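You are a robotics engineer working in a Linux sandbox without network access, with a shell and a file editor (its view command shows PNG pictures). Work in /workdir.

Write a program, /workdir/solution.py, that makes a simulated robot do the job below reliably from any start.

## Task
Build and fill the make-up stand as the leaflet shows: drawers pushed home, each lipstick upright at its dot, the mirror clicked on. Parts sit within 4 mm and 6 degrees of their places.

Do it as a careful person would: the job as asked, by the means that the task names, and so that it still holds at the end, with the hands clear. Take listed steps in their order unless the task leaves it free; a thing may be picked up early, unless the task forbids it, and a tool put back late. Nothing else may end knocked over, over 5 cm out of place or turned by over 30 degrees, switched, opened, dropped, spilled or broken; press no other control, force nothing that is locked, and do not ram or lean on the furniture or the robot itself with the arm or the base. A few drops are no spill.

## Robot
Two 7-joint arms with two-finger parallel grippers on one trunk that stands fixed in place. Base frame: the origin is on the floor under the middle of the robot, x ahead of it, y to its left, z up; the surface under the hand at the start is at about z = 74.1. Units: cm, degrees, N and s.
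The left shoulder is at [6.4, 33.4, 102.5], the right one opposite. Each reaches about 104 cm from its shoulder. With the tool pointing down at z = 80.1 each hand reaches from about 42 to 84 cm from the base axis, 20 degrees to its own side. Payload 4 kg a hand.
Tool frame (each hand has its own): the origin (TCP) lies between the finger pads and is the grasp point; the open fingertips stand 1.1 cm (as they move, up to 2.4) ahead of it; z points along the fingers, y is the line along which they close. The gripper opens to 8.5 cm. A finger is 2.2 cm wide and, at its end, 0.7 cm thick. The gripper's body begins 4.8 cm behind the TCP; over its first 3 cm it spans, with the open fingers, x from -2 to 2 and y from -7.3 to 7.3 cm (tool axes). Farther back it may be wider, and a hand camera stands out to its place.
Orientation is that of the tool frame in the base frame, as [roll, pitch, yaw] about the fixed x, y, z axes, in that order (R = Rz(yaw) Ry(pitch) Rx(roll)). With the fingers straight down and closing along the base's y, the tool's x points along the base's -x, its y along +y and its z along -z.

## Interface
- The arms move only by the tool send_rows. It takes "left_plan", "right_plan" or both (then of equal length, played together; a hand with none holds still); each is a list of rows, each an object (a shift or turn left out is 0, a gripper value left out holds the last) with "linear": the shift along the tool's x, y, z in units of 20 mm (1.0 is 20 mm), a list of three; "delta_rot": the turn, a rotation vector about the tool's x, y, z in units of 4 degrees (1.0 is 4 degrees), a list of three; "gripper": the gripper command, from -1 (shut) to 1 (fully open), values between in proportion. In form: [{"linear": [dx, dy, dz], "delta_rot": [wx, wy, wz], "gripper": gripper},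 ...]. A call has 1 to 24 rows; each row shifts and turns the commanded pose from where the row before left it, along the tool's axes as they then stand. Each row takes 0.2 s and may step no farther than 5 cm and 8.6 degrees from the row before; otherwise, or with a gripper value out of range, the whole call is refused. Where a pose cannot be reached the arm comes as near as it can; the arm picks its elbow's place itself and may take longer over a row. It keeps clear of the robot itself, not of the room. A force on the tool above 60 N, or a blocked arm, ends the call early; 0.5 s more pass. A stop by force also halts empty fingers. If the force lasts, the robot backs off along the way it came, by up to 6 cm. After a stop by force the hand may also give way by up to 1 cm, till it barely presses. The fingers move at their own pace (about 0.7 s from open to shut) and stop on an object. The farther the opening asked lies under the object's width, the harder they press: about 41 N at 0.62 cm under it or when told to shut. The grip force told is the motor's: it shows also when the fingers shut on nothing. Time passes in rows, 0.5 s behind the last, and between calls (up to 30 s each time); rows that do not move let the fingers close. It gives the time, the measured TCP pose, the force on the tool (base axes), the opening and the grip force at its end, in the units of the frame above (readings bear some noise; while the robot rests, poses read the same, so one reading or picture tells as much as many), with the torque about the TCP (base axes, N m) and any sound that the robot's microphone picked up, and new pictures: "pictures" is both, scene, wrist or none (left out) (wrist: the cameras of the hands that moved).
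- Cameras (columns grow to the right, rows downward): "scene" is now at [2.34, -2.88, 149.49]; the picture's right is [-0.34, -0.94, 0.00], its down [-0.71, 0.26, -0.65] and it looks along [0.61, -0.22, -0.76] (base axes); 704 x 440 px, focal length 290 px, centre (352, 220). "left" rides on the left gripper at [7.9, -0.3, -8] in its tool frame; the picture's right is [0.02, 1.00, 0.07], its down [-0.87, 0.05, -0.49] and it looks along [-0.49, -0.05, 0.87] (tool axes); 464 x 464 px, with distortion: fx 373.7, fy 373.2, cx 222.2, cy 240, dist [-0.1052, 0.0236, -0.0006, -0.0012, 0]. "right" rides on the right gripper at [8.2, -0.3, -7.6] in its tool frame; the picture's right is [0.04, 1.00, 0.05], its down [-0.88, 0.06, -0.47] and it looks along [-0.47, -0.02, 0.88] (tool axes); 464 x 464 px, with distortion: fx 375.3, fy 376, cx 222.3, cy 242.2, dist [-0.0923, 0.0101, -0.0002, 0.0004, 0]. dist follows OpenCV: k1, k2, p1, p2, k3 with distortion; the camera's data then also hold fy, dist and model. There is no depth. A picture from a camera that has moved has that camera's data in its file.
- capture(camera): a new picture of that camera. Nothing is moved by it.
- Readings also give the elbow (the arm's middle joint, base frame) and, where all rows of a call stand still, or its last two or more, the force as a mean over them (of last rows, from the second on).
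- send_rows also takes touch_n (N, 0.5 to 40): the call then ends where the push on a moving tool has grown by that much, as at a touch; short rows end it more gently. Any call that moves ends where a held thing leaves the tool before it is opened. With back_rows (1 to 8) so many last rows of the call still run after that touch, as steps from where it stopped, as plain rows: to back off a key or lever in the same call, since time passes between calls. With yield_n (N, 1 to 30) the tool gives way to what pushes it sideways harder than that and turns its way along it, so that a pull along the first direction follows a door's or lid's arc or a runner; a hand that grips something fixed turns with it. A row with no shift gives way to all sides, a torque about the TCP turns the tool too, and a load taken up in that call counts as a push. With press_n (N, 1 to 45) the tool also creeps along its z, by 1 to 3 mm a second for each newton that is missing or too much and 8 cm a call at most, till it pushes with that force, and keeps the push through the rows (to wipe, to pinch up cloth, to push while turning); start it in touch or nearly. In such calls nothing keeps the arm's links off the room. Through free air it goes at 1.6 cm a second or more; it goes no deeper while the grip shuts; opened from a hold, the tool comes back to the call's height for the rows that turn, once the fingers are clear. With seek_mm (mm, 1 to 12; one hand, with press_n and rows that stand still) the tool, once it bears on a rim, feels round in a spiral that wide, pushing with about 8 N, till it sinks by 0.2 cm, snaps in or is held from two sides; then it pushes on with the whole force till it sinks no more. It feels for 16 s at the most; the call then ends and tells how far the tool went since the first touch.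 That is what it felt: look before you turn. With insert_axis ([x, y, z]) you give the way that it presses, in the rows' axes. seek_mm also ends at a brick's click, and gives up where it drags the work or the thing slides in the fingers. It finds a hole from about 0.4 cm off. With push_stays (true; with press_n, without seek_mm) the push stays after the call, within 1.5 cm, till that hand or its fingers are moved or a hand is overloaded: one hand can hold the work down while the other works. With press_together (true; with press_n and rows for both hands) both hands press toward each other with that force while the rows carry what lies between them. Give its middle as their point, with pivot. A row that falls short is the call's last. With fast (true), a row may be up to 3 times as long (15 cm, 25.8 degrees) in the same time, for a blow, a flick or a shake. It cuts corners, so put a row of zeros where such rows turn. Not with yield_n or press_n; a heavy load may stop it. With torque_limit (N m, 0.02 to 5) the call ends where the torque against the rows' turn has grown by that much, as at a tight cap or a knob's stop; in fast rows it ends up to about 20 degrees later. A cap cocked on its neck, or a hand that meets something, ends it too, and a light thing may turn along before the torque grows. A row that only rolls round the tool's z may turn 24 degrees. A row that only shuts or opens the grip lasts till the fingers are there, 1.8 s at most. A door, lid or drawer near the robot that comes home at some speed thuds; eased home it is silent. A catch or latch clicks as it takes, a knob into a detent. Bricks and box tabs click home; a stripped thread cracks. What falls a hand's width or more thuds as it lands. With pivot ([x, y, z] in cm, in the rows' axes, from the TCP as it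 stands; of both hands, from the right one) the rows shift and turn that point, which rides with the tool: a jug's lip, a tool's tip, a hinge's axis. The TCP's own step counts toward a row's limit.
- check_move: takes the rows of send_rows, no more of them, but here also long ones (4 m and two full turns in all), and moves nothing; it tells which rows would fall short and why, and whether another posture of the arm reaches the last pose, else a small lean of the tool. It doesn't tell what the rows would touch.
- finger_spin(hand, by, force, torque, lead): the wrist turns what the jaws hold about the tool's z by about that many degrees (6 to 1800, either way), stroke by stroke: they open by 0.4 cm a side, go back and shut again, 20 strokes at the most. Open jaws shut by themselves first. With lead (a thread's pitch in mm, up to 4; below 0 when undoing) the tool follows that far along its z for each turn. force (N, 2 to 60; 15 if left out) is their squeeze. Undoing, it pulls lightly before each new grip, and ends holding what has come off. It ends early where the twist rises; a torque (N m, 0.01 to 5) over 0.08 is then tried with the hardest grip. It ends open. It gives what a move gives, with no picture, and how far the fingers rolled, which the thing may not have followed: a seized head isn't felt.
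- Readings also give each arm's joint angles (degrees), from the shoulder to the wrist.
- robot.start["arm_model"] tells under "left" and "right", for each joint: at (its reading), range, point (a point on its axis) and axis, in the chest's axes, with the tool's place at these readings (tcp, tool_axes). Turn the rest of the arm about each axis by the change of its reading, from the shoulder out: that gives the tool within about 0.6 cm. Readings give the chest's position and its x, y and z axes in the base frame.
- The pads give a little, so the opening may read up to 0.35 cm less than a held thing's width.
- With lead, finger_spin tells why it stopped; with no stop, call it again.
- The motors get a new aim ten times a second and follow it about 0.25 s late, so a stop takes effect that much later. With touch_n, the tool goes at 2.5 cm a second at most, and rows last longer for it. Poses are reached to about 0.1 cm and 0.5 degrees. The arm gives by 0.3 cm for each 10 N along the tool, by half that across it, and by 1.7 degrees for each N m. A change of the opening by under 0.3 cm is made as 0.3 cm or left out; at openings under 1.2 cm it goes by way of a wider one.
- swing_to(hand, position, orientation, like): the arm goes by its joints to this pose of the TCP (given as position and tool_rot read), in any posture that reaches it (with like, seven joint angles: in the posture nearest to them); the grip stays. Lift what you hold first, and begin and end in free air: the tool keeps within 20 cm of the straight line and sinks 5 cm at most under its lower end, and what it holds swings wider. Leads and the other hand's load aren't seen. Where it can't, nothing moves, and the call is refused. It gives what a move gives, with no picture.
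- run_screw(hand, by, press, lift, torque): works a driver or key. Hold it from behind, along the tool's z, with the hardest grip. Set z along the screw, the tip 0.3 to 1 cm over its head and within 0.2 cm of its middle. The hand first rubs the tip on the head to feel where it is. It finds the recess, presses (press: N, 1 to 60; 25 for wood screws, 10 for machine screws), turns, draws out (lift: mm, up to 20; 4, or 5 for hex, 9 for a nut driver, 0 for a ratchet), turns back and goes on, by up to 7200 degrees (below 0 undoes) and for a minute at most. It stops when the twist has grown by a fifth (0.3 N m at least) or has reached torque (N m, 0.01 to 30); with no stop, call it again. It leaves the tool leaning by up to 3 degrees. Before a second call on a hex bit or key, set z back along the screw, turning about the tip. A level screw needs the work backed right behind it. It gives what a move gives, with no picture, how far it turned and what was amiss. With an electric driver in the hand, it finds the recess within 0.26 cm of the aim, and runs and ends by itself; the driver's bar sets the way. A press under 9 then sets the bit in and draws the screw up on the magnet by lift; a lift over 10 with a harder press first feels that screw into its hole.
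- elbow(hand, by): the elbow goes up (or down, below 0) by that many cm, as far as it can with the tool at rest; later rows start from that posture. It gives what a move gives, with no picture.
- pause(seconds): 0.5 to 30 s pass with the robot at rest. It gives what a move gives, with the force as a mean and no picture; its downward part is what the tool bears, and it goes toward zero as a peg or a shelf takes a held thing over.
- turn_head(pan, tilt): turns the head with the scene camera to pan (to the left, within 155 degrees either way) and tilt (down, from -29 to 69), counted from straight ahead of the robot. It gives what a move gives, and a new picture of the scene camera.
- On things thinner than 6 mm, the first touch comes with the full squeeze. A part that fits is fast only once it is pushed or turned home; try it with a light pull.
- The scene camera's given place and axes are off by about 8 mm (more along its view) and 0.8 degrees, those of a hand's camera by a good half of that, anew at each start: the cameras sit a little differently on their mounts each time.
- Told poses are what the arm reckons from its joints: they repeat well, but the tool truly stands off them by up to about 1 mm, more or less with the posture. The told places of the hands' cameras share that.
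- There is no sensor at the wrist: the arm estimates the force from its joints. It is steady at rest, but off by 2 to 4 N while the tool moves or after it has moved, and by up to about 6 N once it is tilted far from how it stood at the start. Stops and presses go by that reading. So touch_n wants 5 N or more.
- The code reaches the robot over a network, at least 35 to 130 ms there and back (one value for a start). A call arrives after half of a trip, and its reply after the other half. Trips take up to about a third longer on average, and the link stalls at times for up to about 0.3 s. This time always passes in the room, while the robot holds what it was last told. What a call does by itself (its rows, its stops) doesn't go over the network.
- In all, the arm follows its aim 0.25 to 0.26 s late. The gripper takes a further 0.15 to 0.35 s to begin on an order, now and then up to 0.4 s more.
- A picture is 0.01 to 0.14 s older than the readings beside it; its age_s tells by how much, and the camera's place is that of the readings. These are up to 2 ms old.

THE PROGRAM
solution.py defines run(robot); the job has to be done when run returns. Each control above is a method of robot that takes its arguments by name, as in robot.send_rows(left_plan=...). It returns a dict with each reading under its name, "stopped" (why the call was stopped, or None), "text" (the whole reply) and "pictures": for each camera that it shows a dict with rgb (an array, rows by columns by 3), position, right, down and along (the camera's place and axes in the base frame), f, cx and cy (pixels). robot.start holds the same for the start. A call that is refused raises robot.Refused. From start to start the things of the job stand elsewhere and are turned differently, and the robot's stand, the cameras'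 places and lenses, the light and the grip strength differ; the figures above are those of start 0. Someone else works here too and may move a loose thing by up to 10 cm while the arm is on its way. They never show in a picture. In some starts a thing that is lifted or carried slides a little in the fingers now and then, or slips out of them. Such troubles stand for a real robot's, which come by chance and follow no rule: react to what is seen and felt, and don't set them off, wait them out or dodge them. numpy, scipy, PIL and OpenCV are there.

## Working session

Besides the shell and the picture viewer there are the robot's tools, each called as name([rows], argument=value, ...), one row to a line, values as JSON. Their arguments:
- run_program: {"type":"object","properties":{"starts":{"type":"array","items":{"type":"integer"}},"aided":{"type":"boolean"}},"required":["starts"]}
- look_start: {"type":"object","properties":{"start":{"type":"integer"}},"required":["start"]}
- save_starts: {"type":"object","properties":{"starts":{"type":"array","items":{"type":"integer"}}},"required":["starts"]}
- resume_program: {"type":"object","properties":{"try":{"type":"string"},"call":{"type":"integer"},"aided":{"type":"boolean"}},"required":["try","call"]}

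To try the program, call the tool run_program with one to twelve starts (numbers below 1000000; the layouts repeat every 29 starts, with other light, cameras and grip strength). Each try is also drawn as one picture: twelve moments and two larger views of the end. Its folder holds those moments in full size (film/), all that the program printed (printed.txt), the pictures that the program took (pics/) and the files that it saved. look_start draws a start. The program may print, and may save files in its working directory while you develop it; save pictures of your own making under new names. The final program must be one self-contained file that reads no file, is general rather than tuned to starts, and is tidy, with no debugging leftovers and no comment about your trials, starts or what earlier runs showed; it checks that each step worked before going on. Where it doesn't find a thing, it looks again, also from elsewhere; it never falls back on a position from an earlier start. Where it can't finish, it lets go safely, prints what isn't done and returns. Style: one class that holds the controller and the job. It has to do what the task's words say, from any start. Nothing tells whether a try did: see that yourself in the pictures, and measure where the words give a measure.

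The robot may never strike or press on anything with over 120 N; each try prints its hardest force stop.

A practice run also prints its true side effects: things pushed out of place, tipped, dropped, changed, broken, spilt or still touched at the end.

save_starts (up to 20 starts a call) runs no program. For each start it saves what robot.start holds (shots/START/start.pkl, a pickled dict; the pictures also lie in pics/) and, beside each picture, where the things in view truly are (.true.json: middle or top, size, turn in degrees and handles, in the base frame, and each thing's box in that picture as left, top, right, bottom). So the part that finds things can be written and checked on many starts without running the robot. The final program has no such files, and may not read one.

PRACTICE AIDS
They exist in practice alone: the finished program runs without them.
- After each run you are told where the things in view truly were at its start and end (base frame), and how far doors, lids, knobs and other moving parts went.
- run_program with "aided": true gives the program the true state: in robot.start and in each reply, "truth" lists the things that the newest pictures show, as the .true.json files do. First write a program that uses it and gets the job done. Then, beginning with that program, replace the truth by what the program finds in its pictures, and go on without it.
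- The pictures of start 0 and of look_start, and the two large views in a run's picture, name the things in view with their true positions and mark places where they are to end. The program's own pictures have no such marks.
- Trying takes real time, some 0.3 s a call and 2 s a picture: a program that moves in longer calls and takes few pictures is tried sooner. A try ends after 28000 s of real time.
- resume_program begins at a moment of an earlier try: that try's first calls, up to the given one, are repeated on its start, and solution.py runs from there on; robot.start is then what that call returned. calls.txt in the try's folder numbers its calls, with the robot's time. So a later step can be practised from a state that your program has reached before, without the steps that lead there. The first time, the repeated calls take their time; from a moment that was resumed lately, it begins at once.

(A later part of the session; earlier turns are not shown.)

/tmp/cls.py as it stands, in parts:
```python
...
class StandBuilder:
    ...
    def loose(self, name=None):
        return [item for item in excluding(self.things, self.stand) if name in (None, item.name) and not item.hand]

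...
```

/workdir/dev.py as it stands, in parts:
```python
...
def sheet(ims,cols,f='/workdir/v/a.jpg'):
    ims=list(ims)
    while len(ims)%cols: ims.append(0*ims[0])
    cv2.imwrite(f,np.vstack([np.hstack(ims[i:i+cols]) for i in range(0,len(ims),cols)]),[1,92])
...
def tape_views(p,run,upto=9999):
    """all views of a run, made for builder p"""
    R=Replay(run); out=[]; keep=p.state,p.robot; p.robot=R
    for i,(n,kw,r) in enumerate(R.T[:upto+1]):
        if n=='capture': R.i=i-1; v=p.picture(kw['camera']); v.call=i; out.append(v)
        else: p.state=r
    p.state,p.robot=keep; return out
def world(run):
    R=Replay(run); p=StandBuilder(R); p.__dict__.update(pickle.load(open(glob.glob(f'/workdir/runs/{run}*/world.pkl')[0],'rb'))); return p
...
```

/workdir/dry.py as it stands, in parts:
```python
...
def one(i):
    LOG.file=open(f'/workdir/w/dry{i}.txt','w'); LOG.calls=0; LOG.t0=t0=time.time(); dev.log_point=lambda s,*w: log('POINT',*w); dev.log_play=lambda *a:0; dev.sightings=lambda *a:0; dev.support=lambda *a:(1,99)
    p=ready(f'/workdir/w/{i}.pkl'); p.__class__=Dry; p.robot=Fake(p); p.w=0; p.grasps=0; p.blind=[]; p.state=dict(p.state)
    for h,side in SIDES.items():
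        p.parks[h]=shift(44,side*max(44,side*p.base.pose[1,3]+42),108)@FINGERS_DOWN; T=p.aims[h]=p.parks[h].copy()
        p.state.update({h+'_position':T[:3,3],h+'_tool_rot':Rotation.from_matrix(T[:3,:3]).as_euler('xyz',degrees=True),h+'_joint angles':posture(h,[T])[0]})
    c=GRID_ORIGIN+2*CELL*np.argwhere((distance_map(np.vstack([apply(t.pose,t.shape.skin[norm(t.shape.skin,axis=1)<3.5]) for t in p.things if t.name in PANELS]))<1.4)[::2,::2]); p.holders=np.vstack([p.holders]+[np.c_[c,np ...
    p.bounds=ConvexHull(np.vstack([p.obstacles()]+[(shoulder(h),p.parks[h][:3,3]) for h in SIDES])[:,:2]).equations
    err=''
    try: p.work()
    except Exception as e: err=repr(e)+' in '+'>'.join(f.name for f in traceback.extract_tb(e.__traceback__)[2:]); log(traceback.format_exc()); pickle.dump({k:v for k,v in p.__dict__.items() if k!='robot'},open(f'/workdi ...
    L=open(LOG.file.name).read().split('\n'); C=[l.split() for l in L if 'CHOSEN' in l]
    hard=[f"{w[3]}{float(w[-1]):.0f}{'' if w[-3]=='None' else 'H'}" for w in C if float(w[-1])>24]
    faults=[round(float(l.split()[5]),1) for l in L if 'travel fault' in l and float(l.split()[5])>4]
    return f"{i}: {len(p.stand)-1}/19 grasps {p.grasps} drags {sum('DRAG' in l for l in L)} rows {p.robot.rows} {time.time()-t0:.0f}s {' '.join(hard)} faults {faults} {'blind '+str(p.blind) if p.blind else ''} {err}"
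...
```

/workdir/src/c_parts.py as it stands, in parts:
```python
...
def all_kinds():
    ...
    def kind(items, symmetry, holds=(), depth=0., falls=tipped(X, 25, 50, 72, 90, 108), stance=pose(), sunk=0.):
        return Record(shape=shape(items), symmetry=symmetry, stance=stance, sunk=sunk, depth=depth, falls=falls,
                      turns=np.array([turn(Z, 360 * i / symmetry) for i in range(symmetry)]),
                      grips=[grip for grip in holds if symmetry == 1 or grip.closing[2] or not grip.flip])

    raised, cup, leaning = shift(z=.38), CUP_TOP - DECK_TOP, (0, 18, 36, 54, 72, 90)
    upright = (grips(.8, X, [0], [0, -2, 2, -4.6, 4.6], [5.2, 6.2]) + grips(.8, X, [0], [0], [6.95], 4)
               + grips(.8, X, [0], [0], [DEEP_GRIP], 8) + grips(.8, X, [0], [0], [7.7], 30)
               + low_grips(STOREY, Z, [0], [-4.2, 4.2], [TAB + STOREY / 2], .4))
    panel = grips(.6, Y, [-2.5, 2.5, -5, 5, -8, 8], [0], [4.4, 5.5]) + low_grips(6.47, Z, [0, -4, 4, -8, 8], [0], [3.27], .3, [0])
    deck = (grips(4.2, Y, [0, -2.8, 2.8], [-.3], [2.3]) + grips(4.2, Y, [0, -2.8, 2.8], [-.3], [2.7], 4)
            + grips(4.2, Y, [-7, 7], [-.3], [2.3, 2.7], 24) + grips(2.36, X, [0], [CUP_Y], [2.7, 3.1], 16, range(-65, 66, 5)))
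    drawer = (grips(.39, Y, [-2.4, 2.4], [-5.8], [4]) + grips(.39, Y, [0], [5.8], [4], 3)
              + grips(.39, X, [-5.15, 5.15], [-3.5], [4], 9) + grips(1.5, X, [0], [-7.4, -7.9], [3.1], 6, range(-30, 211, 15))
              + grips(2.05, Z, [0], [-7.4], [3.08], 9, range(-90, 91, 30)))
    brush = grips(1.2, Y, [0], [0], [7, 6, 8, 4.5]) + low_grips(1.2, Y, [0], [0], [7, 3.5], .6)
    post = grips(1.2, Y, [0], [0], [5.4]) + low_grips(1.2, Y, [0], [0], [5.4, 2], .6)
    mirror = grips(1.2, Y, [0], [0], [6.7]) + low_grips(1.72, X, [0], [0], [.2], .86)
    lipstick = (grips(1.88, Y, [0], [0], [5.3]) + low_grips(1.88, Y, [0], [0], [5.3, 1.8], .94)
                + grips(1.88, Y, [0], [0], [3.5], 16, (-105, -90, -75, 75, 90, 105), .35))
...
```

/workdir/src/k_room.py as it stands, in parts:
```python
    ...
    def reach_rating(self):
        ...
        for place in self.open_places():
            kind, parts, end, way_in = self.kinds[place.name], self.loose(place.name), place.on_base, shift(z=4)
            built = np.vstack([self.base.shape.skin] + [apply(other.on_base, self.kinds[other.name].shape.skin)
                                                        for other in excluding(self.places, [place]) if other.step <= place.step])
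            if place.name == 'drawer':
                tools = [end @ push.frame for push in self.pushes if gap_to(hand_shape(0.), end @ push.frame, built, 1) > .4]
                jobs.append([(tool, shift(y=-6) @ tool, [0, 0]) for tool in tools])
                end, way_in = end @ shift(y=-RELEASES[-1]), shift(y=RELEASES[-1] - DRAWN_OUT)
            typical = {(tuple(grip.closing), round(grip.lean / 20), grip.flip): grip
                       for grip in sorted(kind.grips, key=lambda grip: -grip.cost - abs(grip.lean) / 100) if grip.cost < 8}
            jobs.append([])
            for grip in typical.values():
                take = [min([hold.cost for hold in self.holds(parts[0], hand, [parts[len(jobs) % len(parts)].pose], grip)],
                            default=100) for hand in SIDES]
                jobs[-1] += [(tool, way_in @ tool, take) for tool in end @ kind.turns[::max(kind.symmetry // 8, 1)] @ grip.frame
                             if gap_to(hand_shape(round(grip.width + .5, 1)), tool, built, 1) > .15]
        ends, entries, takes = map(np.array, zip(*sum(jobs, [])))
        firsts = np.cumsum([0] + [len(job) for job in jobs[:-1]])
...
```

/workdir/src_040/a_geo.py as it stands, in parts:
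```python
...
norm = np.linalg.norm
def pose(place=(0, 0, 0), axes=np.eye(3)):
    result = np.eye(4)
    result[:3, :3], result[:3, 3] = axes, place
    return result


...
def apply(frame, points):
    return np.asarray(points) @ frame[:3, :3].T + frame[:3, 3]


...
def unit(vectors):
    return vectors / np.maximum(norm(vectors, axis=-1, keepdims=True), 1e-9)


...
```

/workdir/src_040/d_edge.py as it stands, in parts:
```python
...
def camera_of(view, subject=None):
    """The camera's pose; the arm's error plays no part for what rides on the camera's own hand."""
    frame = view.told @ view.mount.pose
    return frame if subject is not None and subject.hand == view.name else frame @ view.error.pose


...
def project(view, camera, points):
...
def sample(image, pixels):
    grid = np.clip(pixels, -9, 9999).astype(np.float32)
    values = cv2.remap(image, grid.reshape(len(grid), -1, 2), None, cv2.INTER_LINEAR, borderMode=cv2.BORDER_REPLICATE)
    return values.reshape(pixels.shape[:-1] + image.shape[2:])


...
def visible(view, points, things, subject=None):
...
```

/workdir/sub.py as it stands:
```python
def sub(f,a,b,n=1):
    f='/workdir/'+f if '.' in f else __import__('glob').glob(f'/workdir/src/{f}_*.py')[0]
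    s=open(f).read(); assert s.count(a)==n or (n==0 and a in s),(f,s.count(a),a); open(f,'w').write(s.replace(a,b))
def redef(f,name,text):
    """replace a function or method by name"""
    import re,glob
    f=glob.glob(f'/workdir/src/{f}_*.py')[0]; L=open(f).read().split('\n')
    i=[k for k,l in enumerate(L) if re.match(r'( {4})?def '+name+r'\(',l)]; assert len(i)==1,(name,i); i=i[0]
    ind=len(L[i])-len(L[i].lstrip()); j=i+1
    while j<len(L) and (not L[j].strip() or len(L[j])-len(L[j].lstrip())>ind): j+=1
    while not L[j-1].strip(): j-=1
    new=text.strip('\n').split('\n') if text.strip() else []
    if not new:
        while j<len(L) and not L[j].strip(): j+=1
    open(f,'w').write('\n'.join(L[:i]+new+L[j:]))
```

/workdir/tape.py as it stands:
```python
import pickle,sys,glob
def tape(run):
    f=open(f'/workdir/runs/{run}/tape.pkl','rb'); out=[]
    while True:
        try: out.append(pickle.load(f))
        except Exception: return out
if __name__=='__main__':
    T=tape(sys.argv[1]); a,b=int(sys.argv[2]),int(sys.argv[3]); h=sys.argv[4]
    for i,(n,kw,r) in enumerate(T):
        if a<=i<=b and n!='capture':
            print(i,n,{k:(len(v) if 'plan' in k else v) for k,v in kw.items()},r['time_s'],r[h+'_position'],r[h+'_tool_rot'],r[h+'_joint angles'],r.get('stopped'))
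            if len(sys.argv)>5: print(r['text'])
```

```bash
cd /workdir && cat > t_leaf.py <<'E'
from dev import *
out=[]
for run in sorted(glob.glob('runs/040*'))+['runs/039_start60','runs/039_start68','runs/039_start34','runs/039_start50']:
    run=run[5:]; p=world(run); V=tape_views(p,run,330); L=p.loose('leaflet')[0]
    xs,zs=np.meshgrid(np.linspace(-20.9,20.9,600),np.linspace(29.7,0,420)); P=apply(L.pose,np.stack([xs,0*xs,zs],-1).reshape(-1,3))
    best=np.zeros(len(P)); im=np.zeros((len(P),3)); n=L.pose[:3,1]; sc=[]
    for v in V:
        C=camera_of(v); Q=P[::997]; u=project(v,C,Q); d=Q-C[:3,3]; sc.append((visible(v,Q,[])*np.maximum(unit(d)@n,0)/norm(d,axis=1)).sum())
    for i in np.argsort(sc)[-3:]:
        v=V[i]; C=camera_of(v); u=project(v,C,P); ok=visible(v,P,[]); im[ok]=sample(v.rgb,u.reshape(420,600,2)).reshape(-1,3)[ok]
    im=im.reshape(420,600,3)[:,:,::-1]; out.append(np.uint8(np.clip(im*240/np.percentile(im,90),0,255)))
sheet(out,3)
E
python t_leaf.py; cat dry_041.txt
```

```text
0: 1/19 grasps 4 drags 1 rows 488 25s  faults []  TypeError("'int' object is not iterable") in advance>carry_out>insert>sight>measure_in_hand><lambda>>measure_at_stand>fit>adjust>normal_equations
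1: 1/19 grasps 6 drags 1 rows 649 25s  faults []  TypeError("'int' object is not iterable") in advance>carry_out>insert>sight>measure_in_hand><lambda>>measure_at_stand>fit>adjust>normal_equations
2: 1/19 grasps 3 drags 1 rows 234 51s  faults []  TypeError("'int' object is not iterable") in advance>carry_out>insert>sight>measure_in_hand><lambda>>measure_at_stand>fit>adjust>normal_equations
3: 1/19 grasps 5 drags 1 rows 484 29s  faults []  TypeError("'int' object is not iterable") in advance>carry_out>insert>sight>measure_in_hand><lambda>>measure_at_stand>fit>adjust>normal_equations
4: 1/19 grasps 5 drags 1 rows 628 36s  faults []  TypeError("'int' object is not iterable") in advance>carry_out>insert>sight>measure_in_hand><lambda>>measure_at_stand>fit>adjust>normal_equations
```

View /workdir/v/a.jpg

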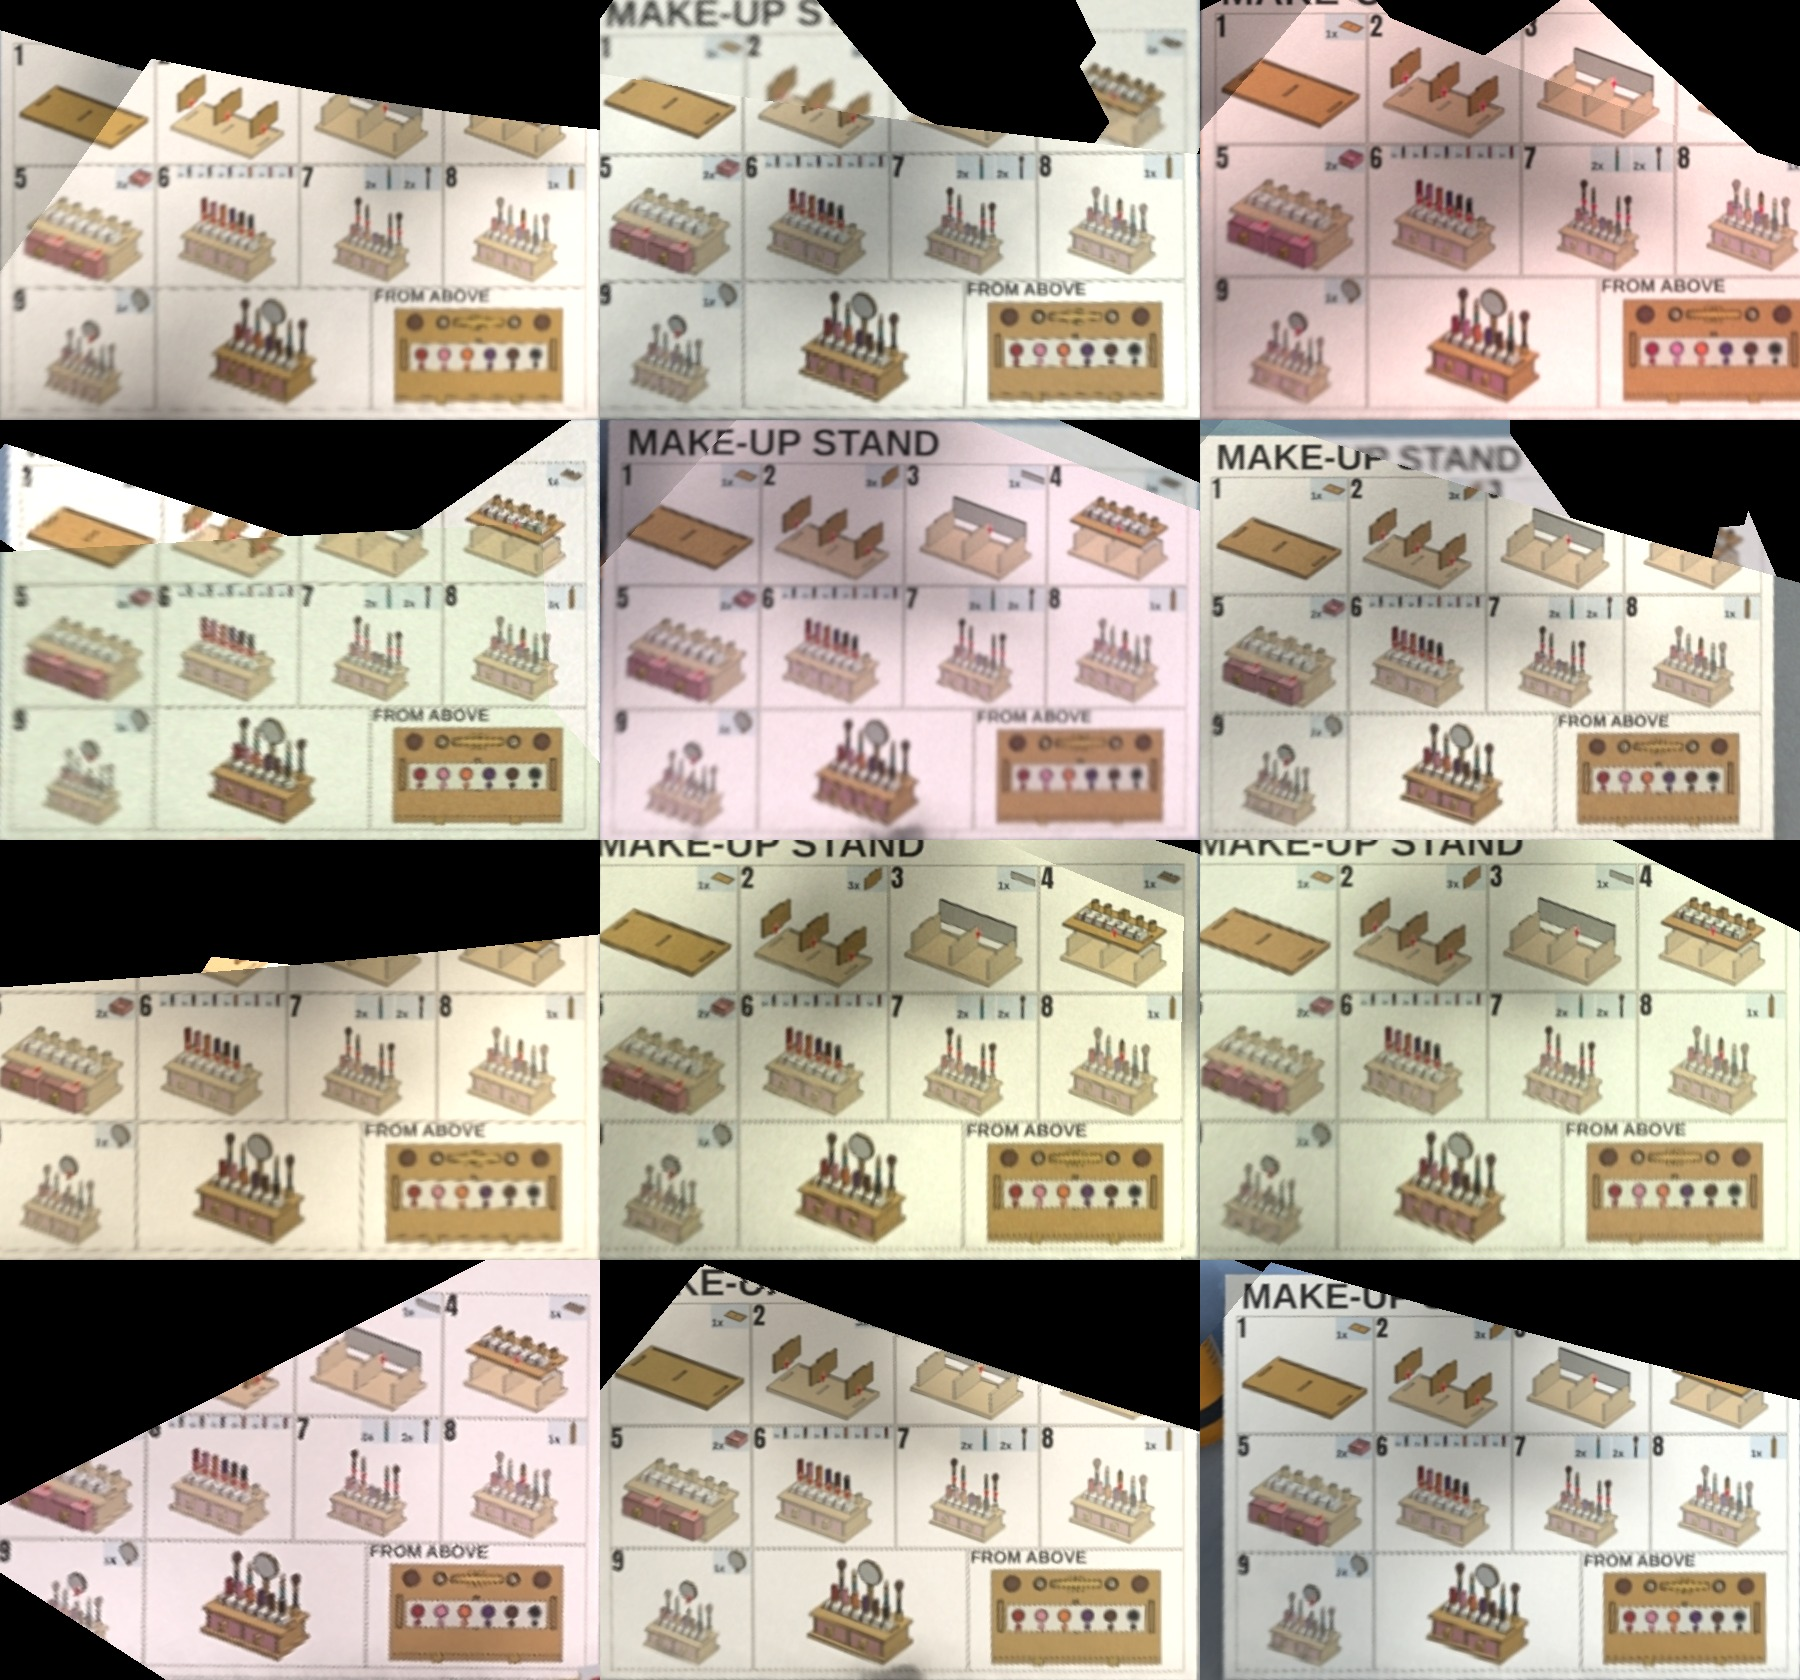

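```bash
cd /workdir && pkill -f dry.py; sed -i 's/dev.support=lambda \*a:(1,99)/dev.support=lambda *a:(1,99); dev.fit=lambda *a:Record(support=1,amount=99)/' dry.py && timeout 570 python dry.py > dry_041.txt 2>&1; cat dry_041.txt
```

```text
0: 19/19 grasps 21 drags 1 rows 2827 50s  faults []  
1: 19/19 grasps 24 drags 1 rows 3246 63s drawer39H faults [4.5, 7.4]  
2: 19/19 grasps 20 drags 1 rows 2903 68s  faults []  
3: 19/19 grasps 22 drags 1 rows 3009 57s  faults []  
4: 19/19 grasps 24 drags 1 rows 3334 65s drawer37H drawer39H faults []  
5: 4/19 grasps 6 drags 0 rows 720 27s deck75H faults [5.3, 30.0]  RuntimeError('there is no free way for the left arm') in advance>carry_out>insert>poise>travel>cross>plan_travel
6: 19/19 grasps 20 drags 1 rows 2906 50s  faults []  
7: 19/19 grasps 23 drags 1 rows 3221 61s drawer26 faults []  
8: 19/19 grasps 20 drags 1 rows 3031 63s drawer34 faults []  
9: 19/19 grasps 23 drags 1 rows 3334 69s deck48H drawer39H faults []  
10: 19/19 grasps 20 drags 0 rows 2934 50s back28H faults []  
11: 19/19 grasps 22 drags 1 rows 3089 61s drawer37 faults []  
12: 19/19 grasps 22 drags 2 rows 3212 54s  faults []  
13: 19/19 grasps 22 drags 1 rows 3222 58s drawer31 drawer39H faults []  
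14: 19/19 grasps 20 drags 1 rows 2815 55s  faults []  
15: 19/19 grasps 22 drags 1 rows 3237 58s drawer24 drawer38H faults []  
16: 19/19 grasps 21 drags 1 rows 2990 46s  faults []  
17: 19/19 grasps 20 drags 1 rows 2726 57s  faults []  
18: 19/19 grasps 20 drags 1 rows 2652 60s  faults []  
```

```bash
cd /workdir && grep -h 'CHOSEN deck' w/dry{0,1,2,3,4,5,6,7,8,9,10,11,12,13,14,15,16,17,18}.txt | cut -d' ' -f4- | cut -c1-150; grep -v 'look_at' w/dry5.txt | grep -v '^ ' | tail -22 | cut -c1-220; grep -h 'CHOSEN deck' runs/039_start34/log.txt runs/040_start63/log.txt; (python dry.py 19 20 21 22 23 24 25 26 27 28 > dry_041b.txt 2>&1 &)
```

```text
deck right [-2.8 -0.3 2.3] 0 4.86 6.40 right [-2.8 -0.3 2.3] 0 3.65 6.40 meet None cost 8.51
deck right [-2.8 -0.3 2.7] -30 15.19 6.50 right [-2.8 -0.3 2.7] -30 8.43 6.50 meet None cost 23.61
deck right [2.8 -0.3 2.7] 30 7.52 6.50 right [2.8 -0.3 2.7] 30 9.64 6.50 meet None cost 17.15
deck right [-2.8 -0.3 2.3] 0 7.74 6.40 right [-2.8 -0.3 2.3] 0 3.19 6.40 meet None cost 10.93
deck right [-2.8 -0.3 2.3] 0 7.73 6.50 right [-2.8 -0.3 2.3] 0 3.15 6.50 meet None cost 10.89
deck right [0 5.2 3.1] 55 23.80 4.70 left [7 -0.3 2.7] 40 21.04 6.50 meet [64.86 -4.74 95.59 -93.2 -11.1 63.4] cost 74.95
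deck right [2.8 -0.3 2.7] 30 14.17 6.60 right [2.8 -0.3 2.7] 30 7.91 6.60 meet None cost 22.08
deck left [2.8 -0.3 2.7] 30 9.09 6.50 left [2.8 -0.3 2.7] 30 9.80 6.50 meet None cost 18.88
deck right [-2.8 -0.3 2.7] -30 9.83 6.40 right [-2.8 -0.3 2.7] -30 8.49 6.40 meet None cost 18.32
deck right [-7 -0.3 2.7] -30 19.47 5.50 left [2.8 -0.3 2.3] 0 6.04 6.50 meet [47.71 1.81 90.89 0 6 90] cost 47.92
deck right [0 5.2 2.7] -5 9.32 4.70 right [0 5.2 2.7] -5 10.52 4.70 meet None cost 19.84
deck right [-2.8 -0.3 2.7] -30 10.83 6.40 right [-2.8 -0.3 2.7] -30 8.72 6.40 meet None cost 19.55
deck right [2.8 -0.3 2.7] 30 8.70 6.50 right [2.8 -0.3 2.7] 30 6.92 6.50 meet None cost 15.61
deck right [-2.8 -0.3 2.3] 0 3.77 6.60 right [-2.8 -0.3 2.3] 0 8.04 6.60 meet None cost 11.81
deck right [0 5.2 3.1] -20 9.72 4.70 right [0 5.2 3.1] -20 10.71 4.70 meet None cost 20.43
deck right [-2.8 -0.3 2.3] 0 8.90 6.30 right [-2.8 -0.3 2.3] 0 4.36 6.30 meet None cost 13.26
deck right [2.8 -0.3 2.7] 10 9.26 6.40 right [2.8 -0.3 2.7] 10 6.34 6.40 meet None cost 15.60
deck right [-2.8 -0.3 2.3] 0 3.86 6.30 right [-2.8 -0.3 2.3] 0 3.81 6.30 meet None cost 7.67
deck right [2.8 -0.3 2.7] 30 9.37 6.50 right [2.8 -0.3 2.7] 30 9.89 6.50 meet None cost 19.26
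15 15s CHOSEN upright left [0 0 5.2] 0 0.90 3.20 left [0 0 5.2] 0 0.22 3.20 meet None cost 1.12
31 16s short upright -0.06
33 16s PLACED upright [0 0 0 0 0 0]
33 16s POINT 3
33 17s plan upright left [0 0 5.2] -20 2.54 2.20 left [0 0 5.2] -20 1.50 3.20 meet None cost 4.05
33 17s CHOSEN upright left [0 0 5.2] -20 2.54 2.20 left [0 0 5.2] -20 1.50 3.20 meet None cost 4.05
45 17s short upright -0.06
48 18s PLACED upright [0 0 0 0 0 0]
48 18s POINT 4
48 18s plan back panel left [-5 0 5.5] 10 1.73 3.00 left [-5 0 5.5] 10 2.75 3.00 meet None cost 4.48
48 18s CHOSEN back panel left [-5 0 5.5] 10 1.73 3.00 left [-5 0 5.5] 10 2.75 3.00 meet None cost 4.48
63 19s short back panel -0.06
65 19s PLACED back panel [0 0 0 0 0 0]
65 19s POINT 5
65 19s plan deck None
65 21s plan deck right [0 5.2 3.1] 55 23.80 4.70 left [7 -0.3 2.7] 40 21.04 6.50 meet [64.86 -4.74 95.59 -93.2 -11.1 63.4] cost 74.95
65 21s CHOSEN deck right [0 5.2 3.1] 55 23.80 4.70 left [7 -0.3 2.7] 40 21.04 6.50 meet [64.86 -4.74 95.59 -93.2 -11.1 63.4] cost 74.95
66 21s travel fault right 5.31 ease -5.31 [22 69 0 56 84 16 -95] 21 22 over 0.00 [68.14 -18.34 93.83 -121.1 16.3 -7.7] [91.63 -7.38 81.77 180 -55 2.2]
93 27s travel fault left 30 [64.98 3.49 97.14 94.8 -10.5 22.6] [57.15 5.77 89.93 -180 40 -163.2]
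93 27s Traceback (most recent call last):
RuntimeError: there is no free way for the left arm

271 478s CHOSEN deck right [0 5.2 3.1] 55 16.62 4.70 right [0 5.2 3.1] 55 10.50 4.70 meet None cost 27.11
356 616s CHOSEN deck right [0 5.2 3.1] 45 10.48 4.70 right [0 5.2 3.1] 45 6.14 4.70 meet None cost 16.62
196 442s CHOSEN deck right [0 5.2 3.1] 55 14.86 4.70 right [0 5.2 3.1] 55 9.47 4.70 meet None cost 24.33
```

```bash
cd /workdir && cat > /tmp/e3.py <<'E'
from sub import *
sub('k','''            typical = {(tuple(grip.closing), round(grip.lean / 20), grip.flip): grip
                       for grip in sorted(kind.grips, key=lambda grip: -grip.cost - abs(grip.lean) / 100) if grip.cost < 8}''','''            usual = [grip for grip in kind.grips if grip.cost < 8 or place.name == 'deck']
            typical = {(tuple(grip.closing), round(grip.lean / 20), grip.flip): grip
                       for grip in sorted(usual, key=lambda grip: -grip.cost - abs(grip.lean) / 100)}''')
sub('c','[2.7, 3.1], 16,','[2.7, 3.1], 14,')
E
python /tmp/e3.py; sleep 240; cat dry_041b.txt; python dry.py 5 9;  grep -h 'CHOSEN deck' w/dry{5,9,19,2?}.txt | cut -d' ' -f4- | cut -c1-150
```

```text
19: 19/19 grasps 22 drags 1 rows 3346 56s back30H faults []  
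20: 19/19 grasps 20 drags 1 rows 2541 49s  faults [6.5]  
21: 19/19 grasps 21 drags 1 rows 2975 57s deck69H faults [7.7]  
22: 19/19 grasps 21 drags 1 rows 2935 52s  faults []  
23: 19/19 grasps 21 drags 1 rows 2979 57s deck24 faults []  
24: 19/19 grasps 19 drags 0 rows 2800 49s  faults []  
25: 19/19 grasps 19 drags 0 rows 2884 49s deck29 faults []  
26: 19/19 grasps 20 drags 1 rows 2925 61s deck43 faults []  
5: 19/19 grasps 20 drags 1 rows 2680 70s deck40 faults [5.3]  
9: 19/19 grasps 23 drags 1 rows 3334 83s deck48H drawer39H faults []  
deck right [0 5.2 3.1] 55 22.77 4.70 right [0 5.2 3.1] 55 16.77 4.70 meet None cost 39.54
deck right [-7 -0.3 2.7] -30 19.47 5.50 left [2.8 -0.3 2.3] 0 6.04 6.50 meet [47.71 1.81 90.89 0 6 90] cost 47.92
deck right [2.8 -0.3 2.7] 20 10.95 6.40 right [2.8 -0.3 2.7] 20 7.53 6.40 meet None cost 18.47
deck right [-2.8 -0.3 2.7] -20 7.79 6.30 right [-2.8 -0.3 2.7] -20 15.12 6.30 meet None cost 22.90
deck right [0 5.2 3.1] -40 13.65 4.70 left [-7 -0.3 2.7] -40 31.94 6.50 meet [45.95 -2.75 90.58 38 0.9 -125.2] cost 69.07
deck right [2.8 -0.3 2.3] 0 3.19 6.60 right [2.8 -0.3 2.3] 0 3.37 6.60 meet None cost 6.56
deck right [0 5.2 3.1] 25 10.65 4.60 right [0 5.2 3.1] 25 13.49 4.60 meet None cost 24.14
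deck right [0 5.2 3.1] -10 9.94 4.60 right [0 5.2 3.1] -10 9.97 4.60 meet None cost 19.91
deck right [0 5.2 3.1] -30 17.11 4.70 right [0 5.2 3.1] -30 12.09 4.70 meet None cost 29.21
deck left [7 -0.3 2.7] 30 22.22 6.30 left [7 -0.3 2.7] 30 20.63 6.30 meet None cost 42.85
deck right [0 5.2 3.1] 30 14.01 4.60 right [0 5.2 3.1] 30 20.94 4.60 meet None cost 34.95
deck right [2.8 -0.3 2.7] 30 18.06 6.40 right [2.8 -0.3 2.7] 30 11.43 6.40 meet None cost 29.50
```

```bash
cd /workdir && cat dry_041b.txt | tail -2; python dry.py 21 26;  grep -h 'CHOSEN deck' w/dry{21,26}.txt | cut -d' ' -f4- | cut -c1-150; python build.py; cat drops.txt; df -h /workdir | tail -1; du -sh runs
```

```text
27: 19/19 grasps 20 drags 1 rows 2948 59s deck35 drawer25 faults [8.7]  
28: 19/19 grasps 19 drags 0 rows 3023 79s deck30 faults []  
21: 19/19 grasps 21 drags 1 rows 2975 58s deck68H faults [7.7]  
26: 19/19 grasps 20 drags 1 rows 2925 62s deck43 faults []  
deck right [0 5.2 3.1] -40 12.65 4.70 left [-7 -0.3 2.7] -40 31.94 6.50 meet [45.95 -2.75 90.58 38 0.9 -125.2] cost 68.07
deck left [7 -0.3 2.7] 30 22.22 6.30 left [7 -0.3 2.7] 30 20.63 6.30 meet None cost 42.85
2369 lines
{}
/dev/vda        252G   16G   66G  20% /
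14G	runs
```

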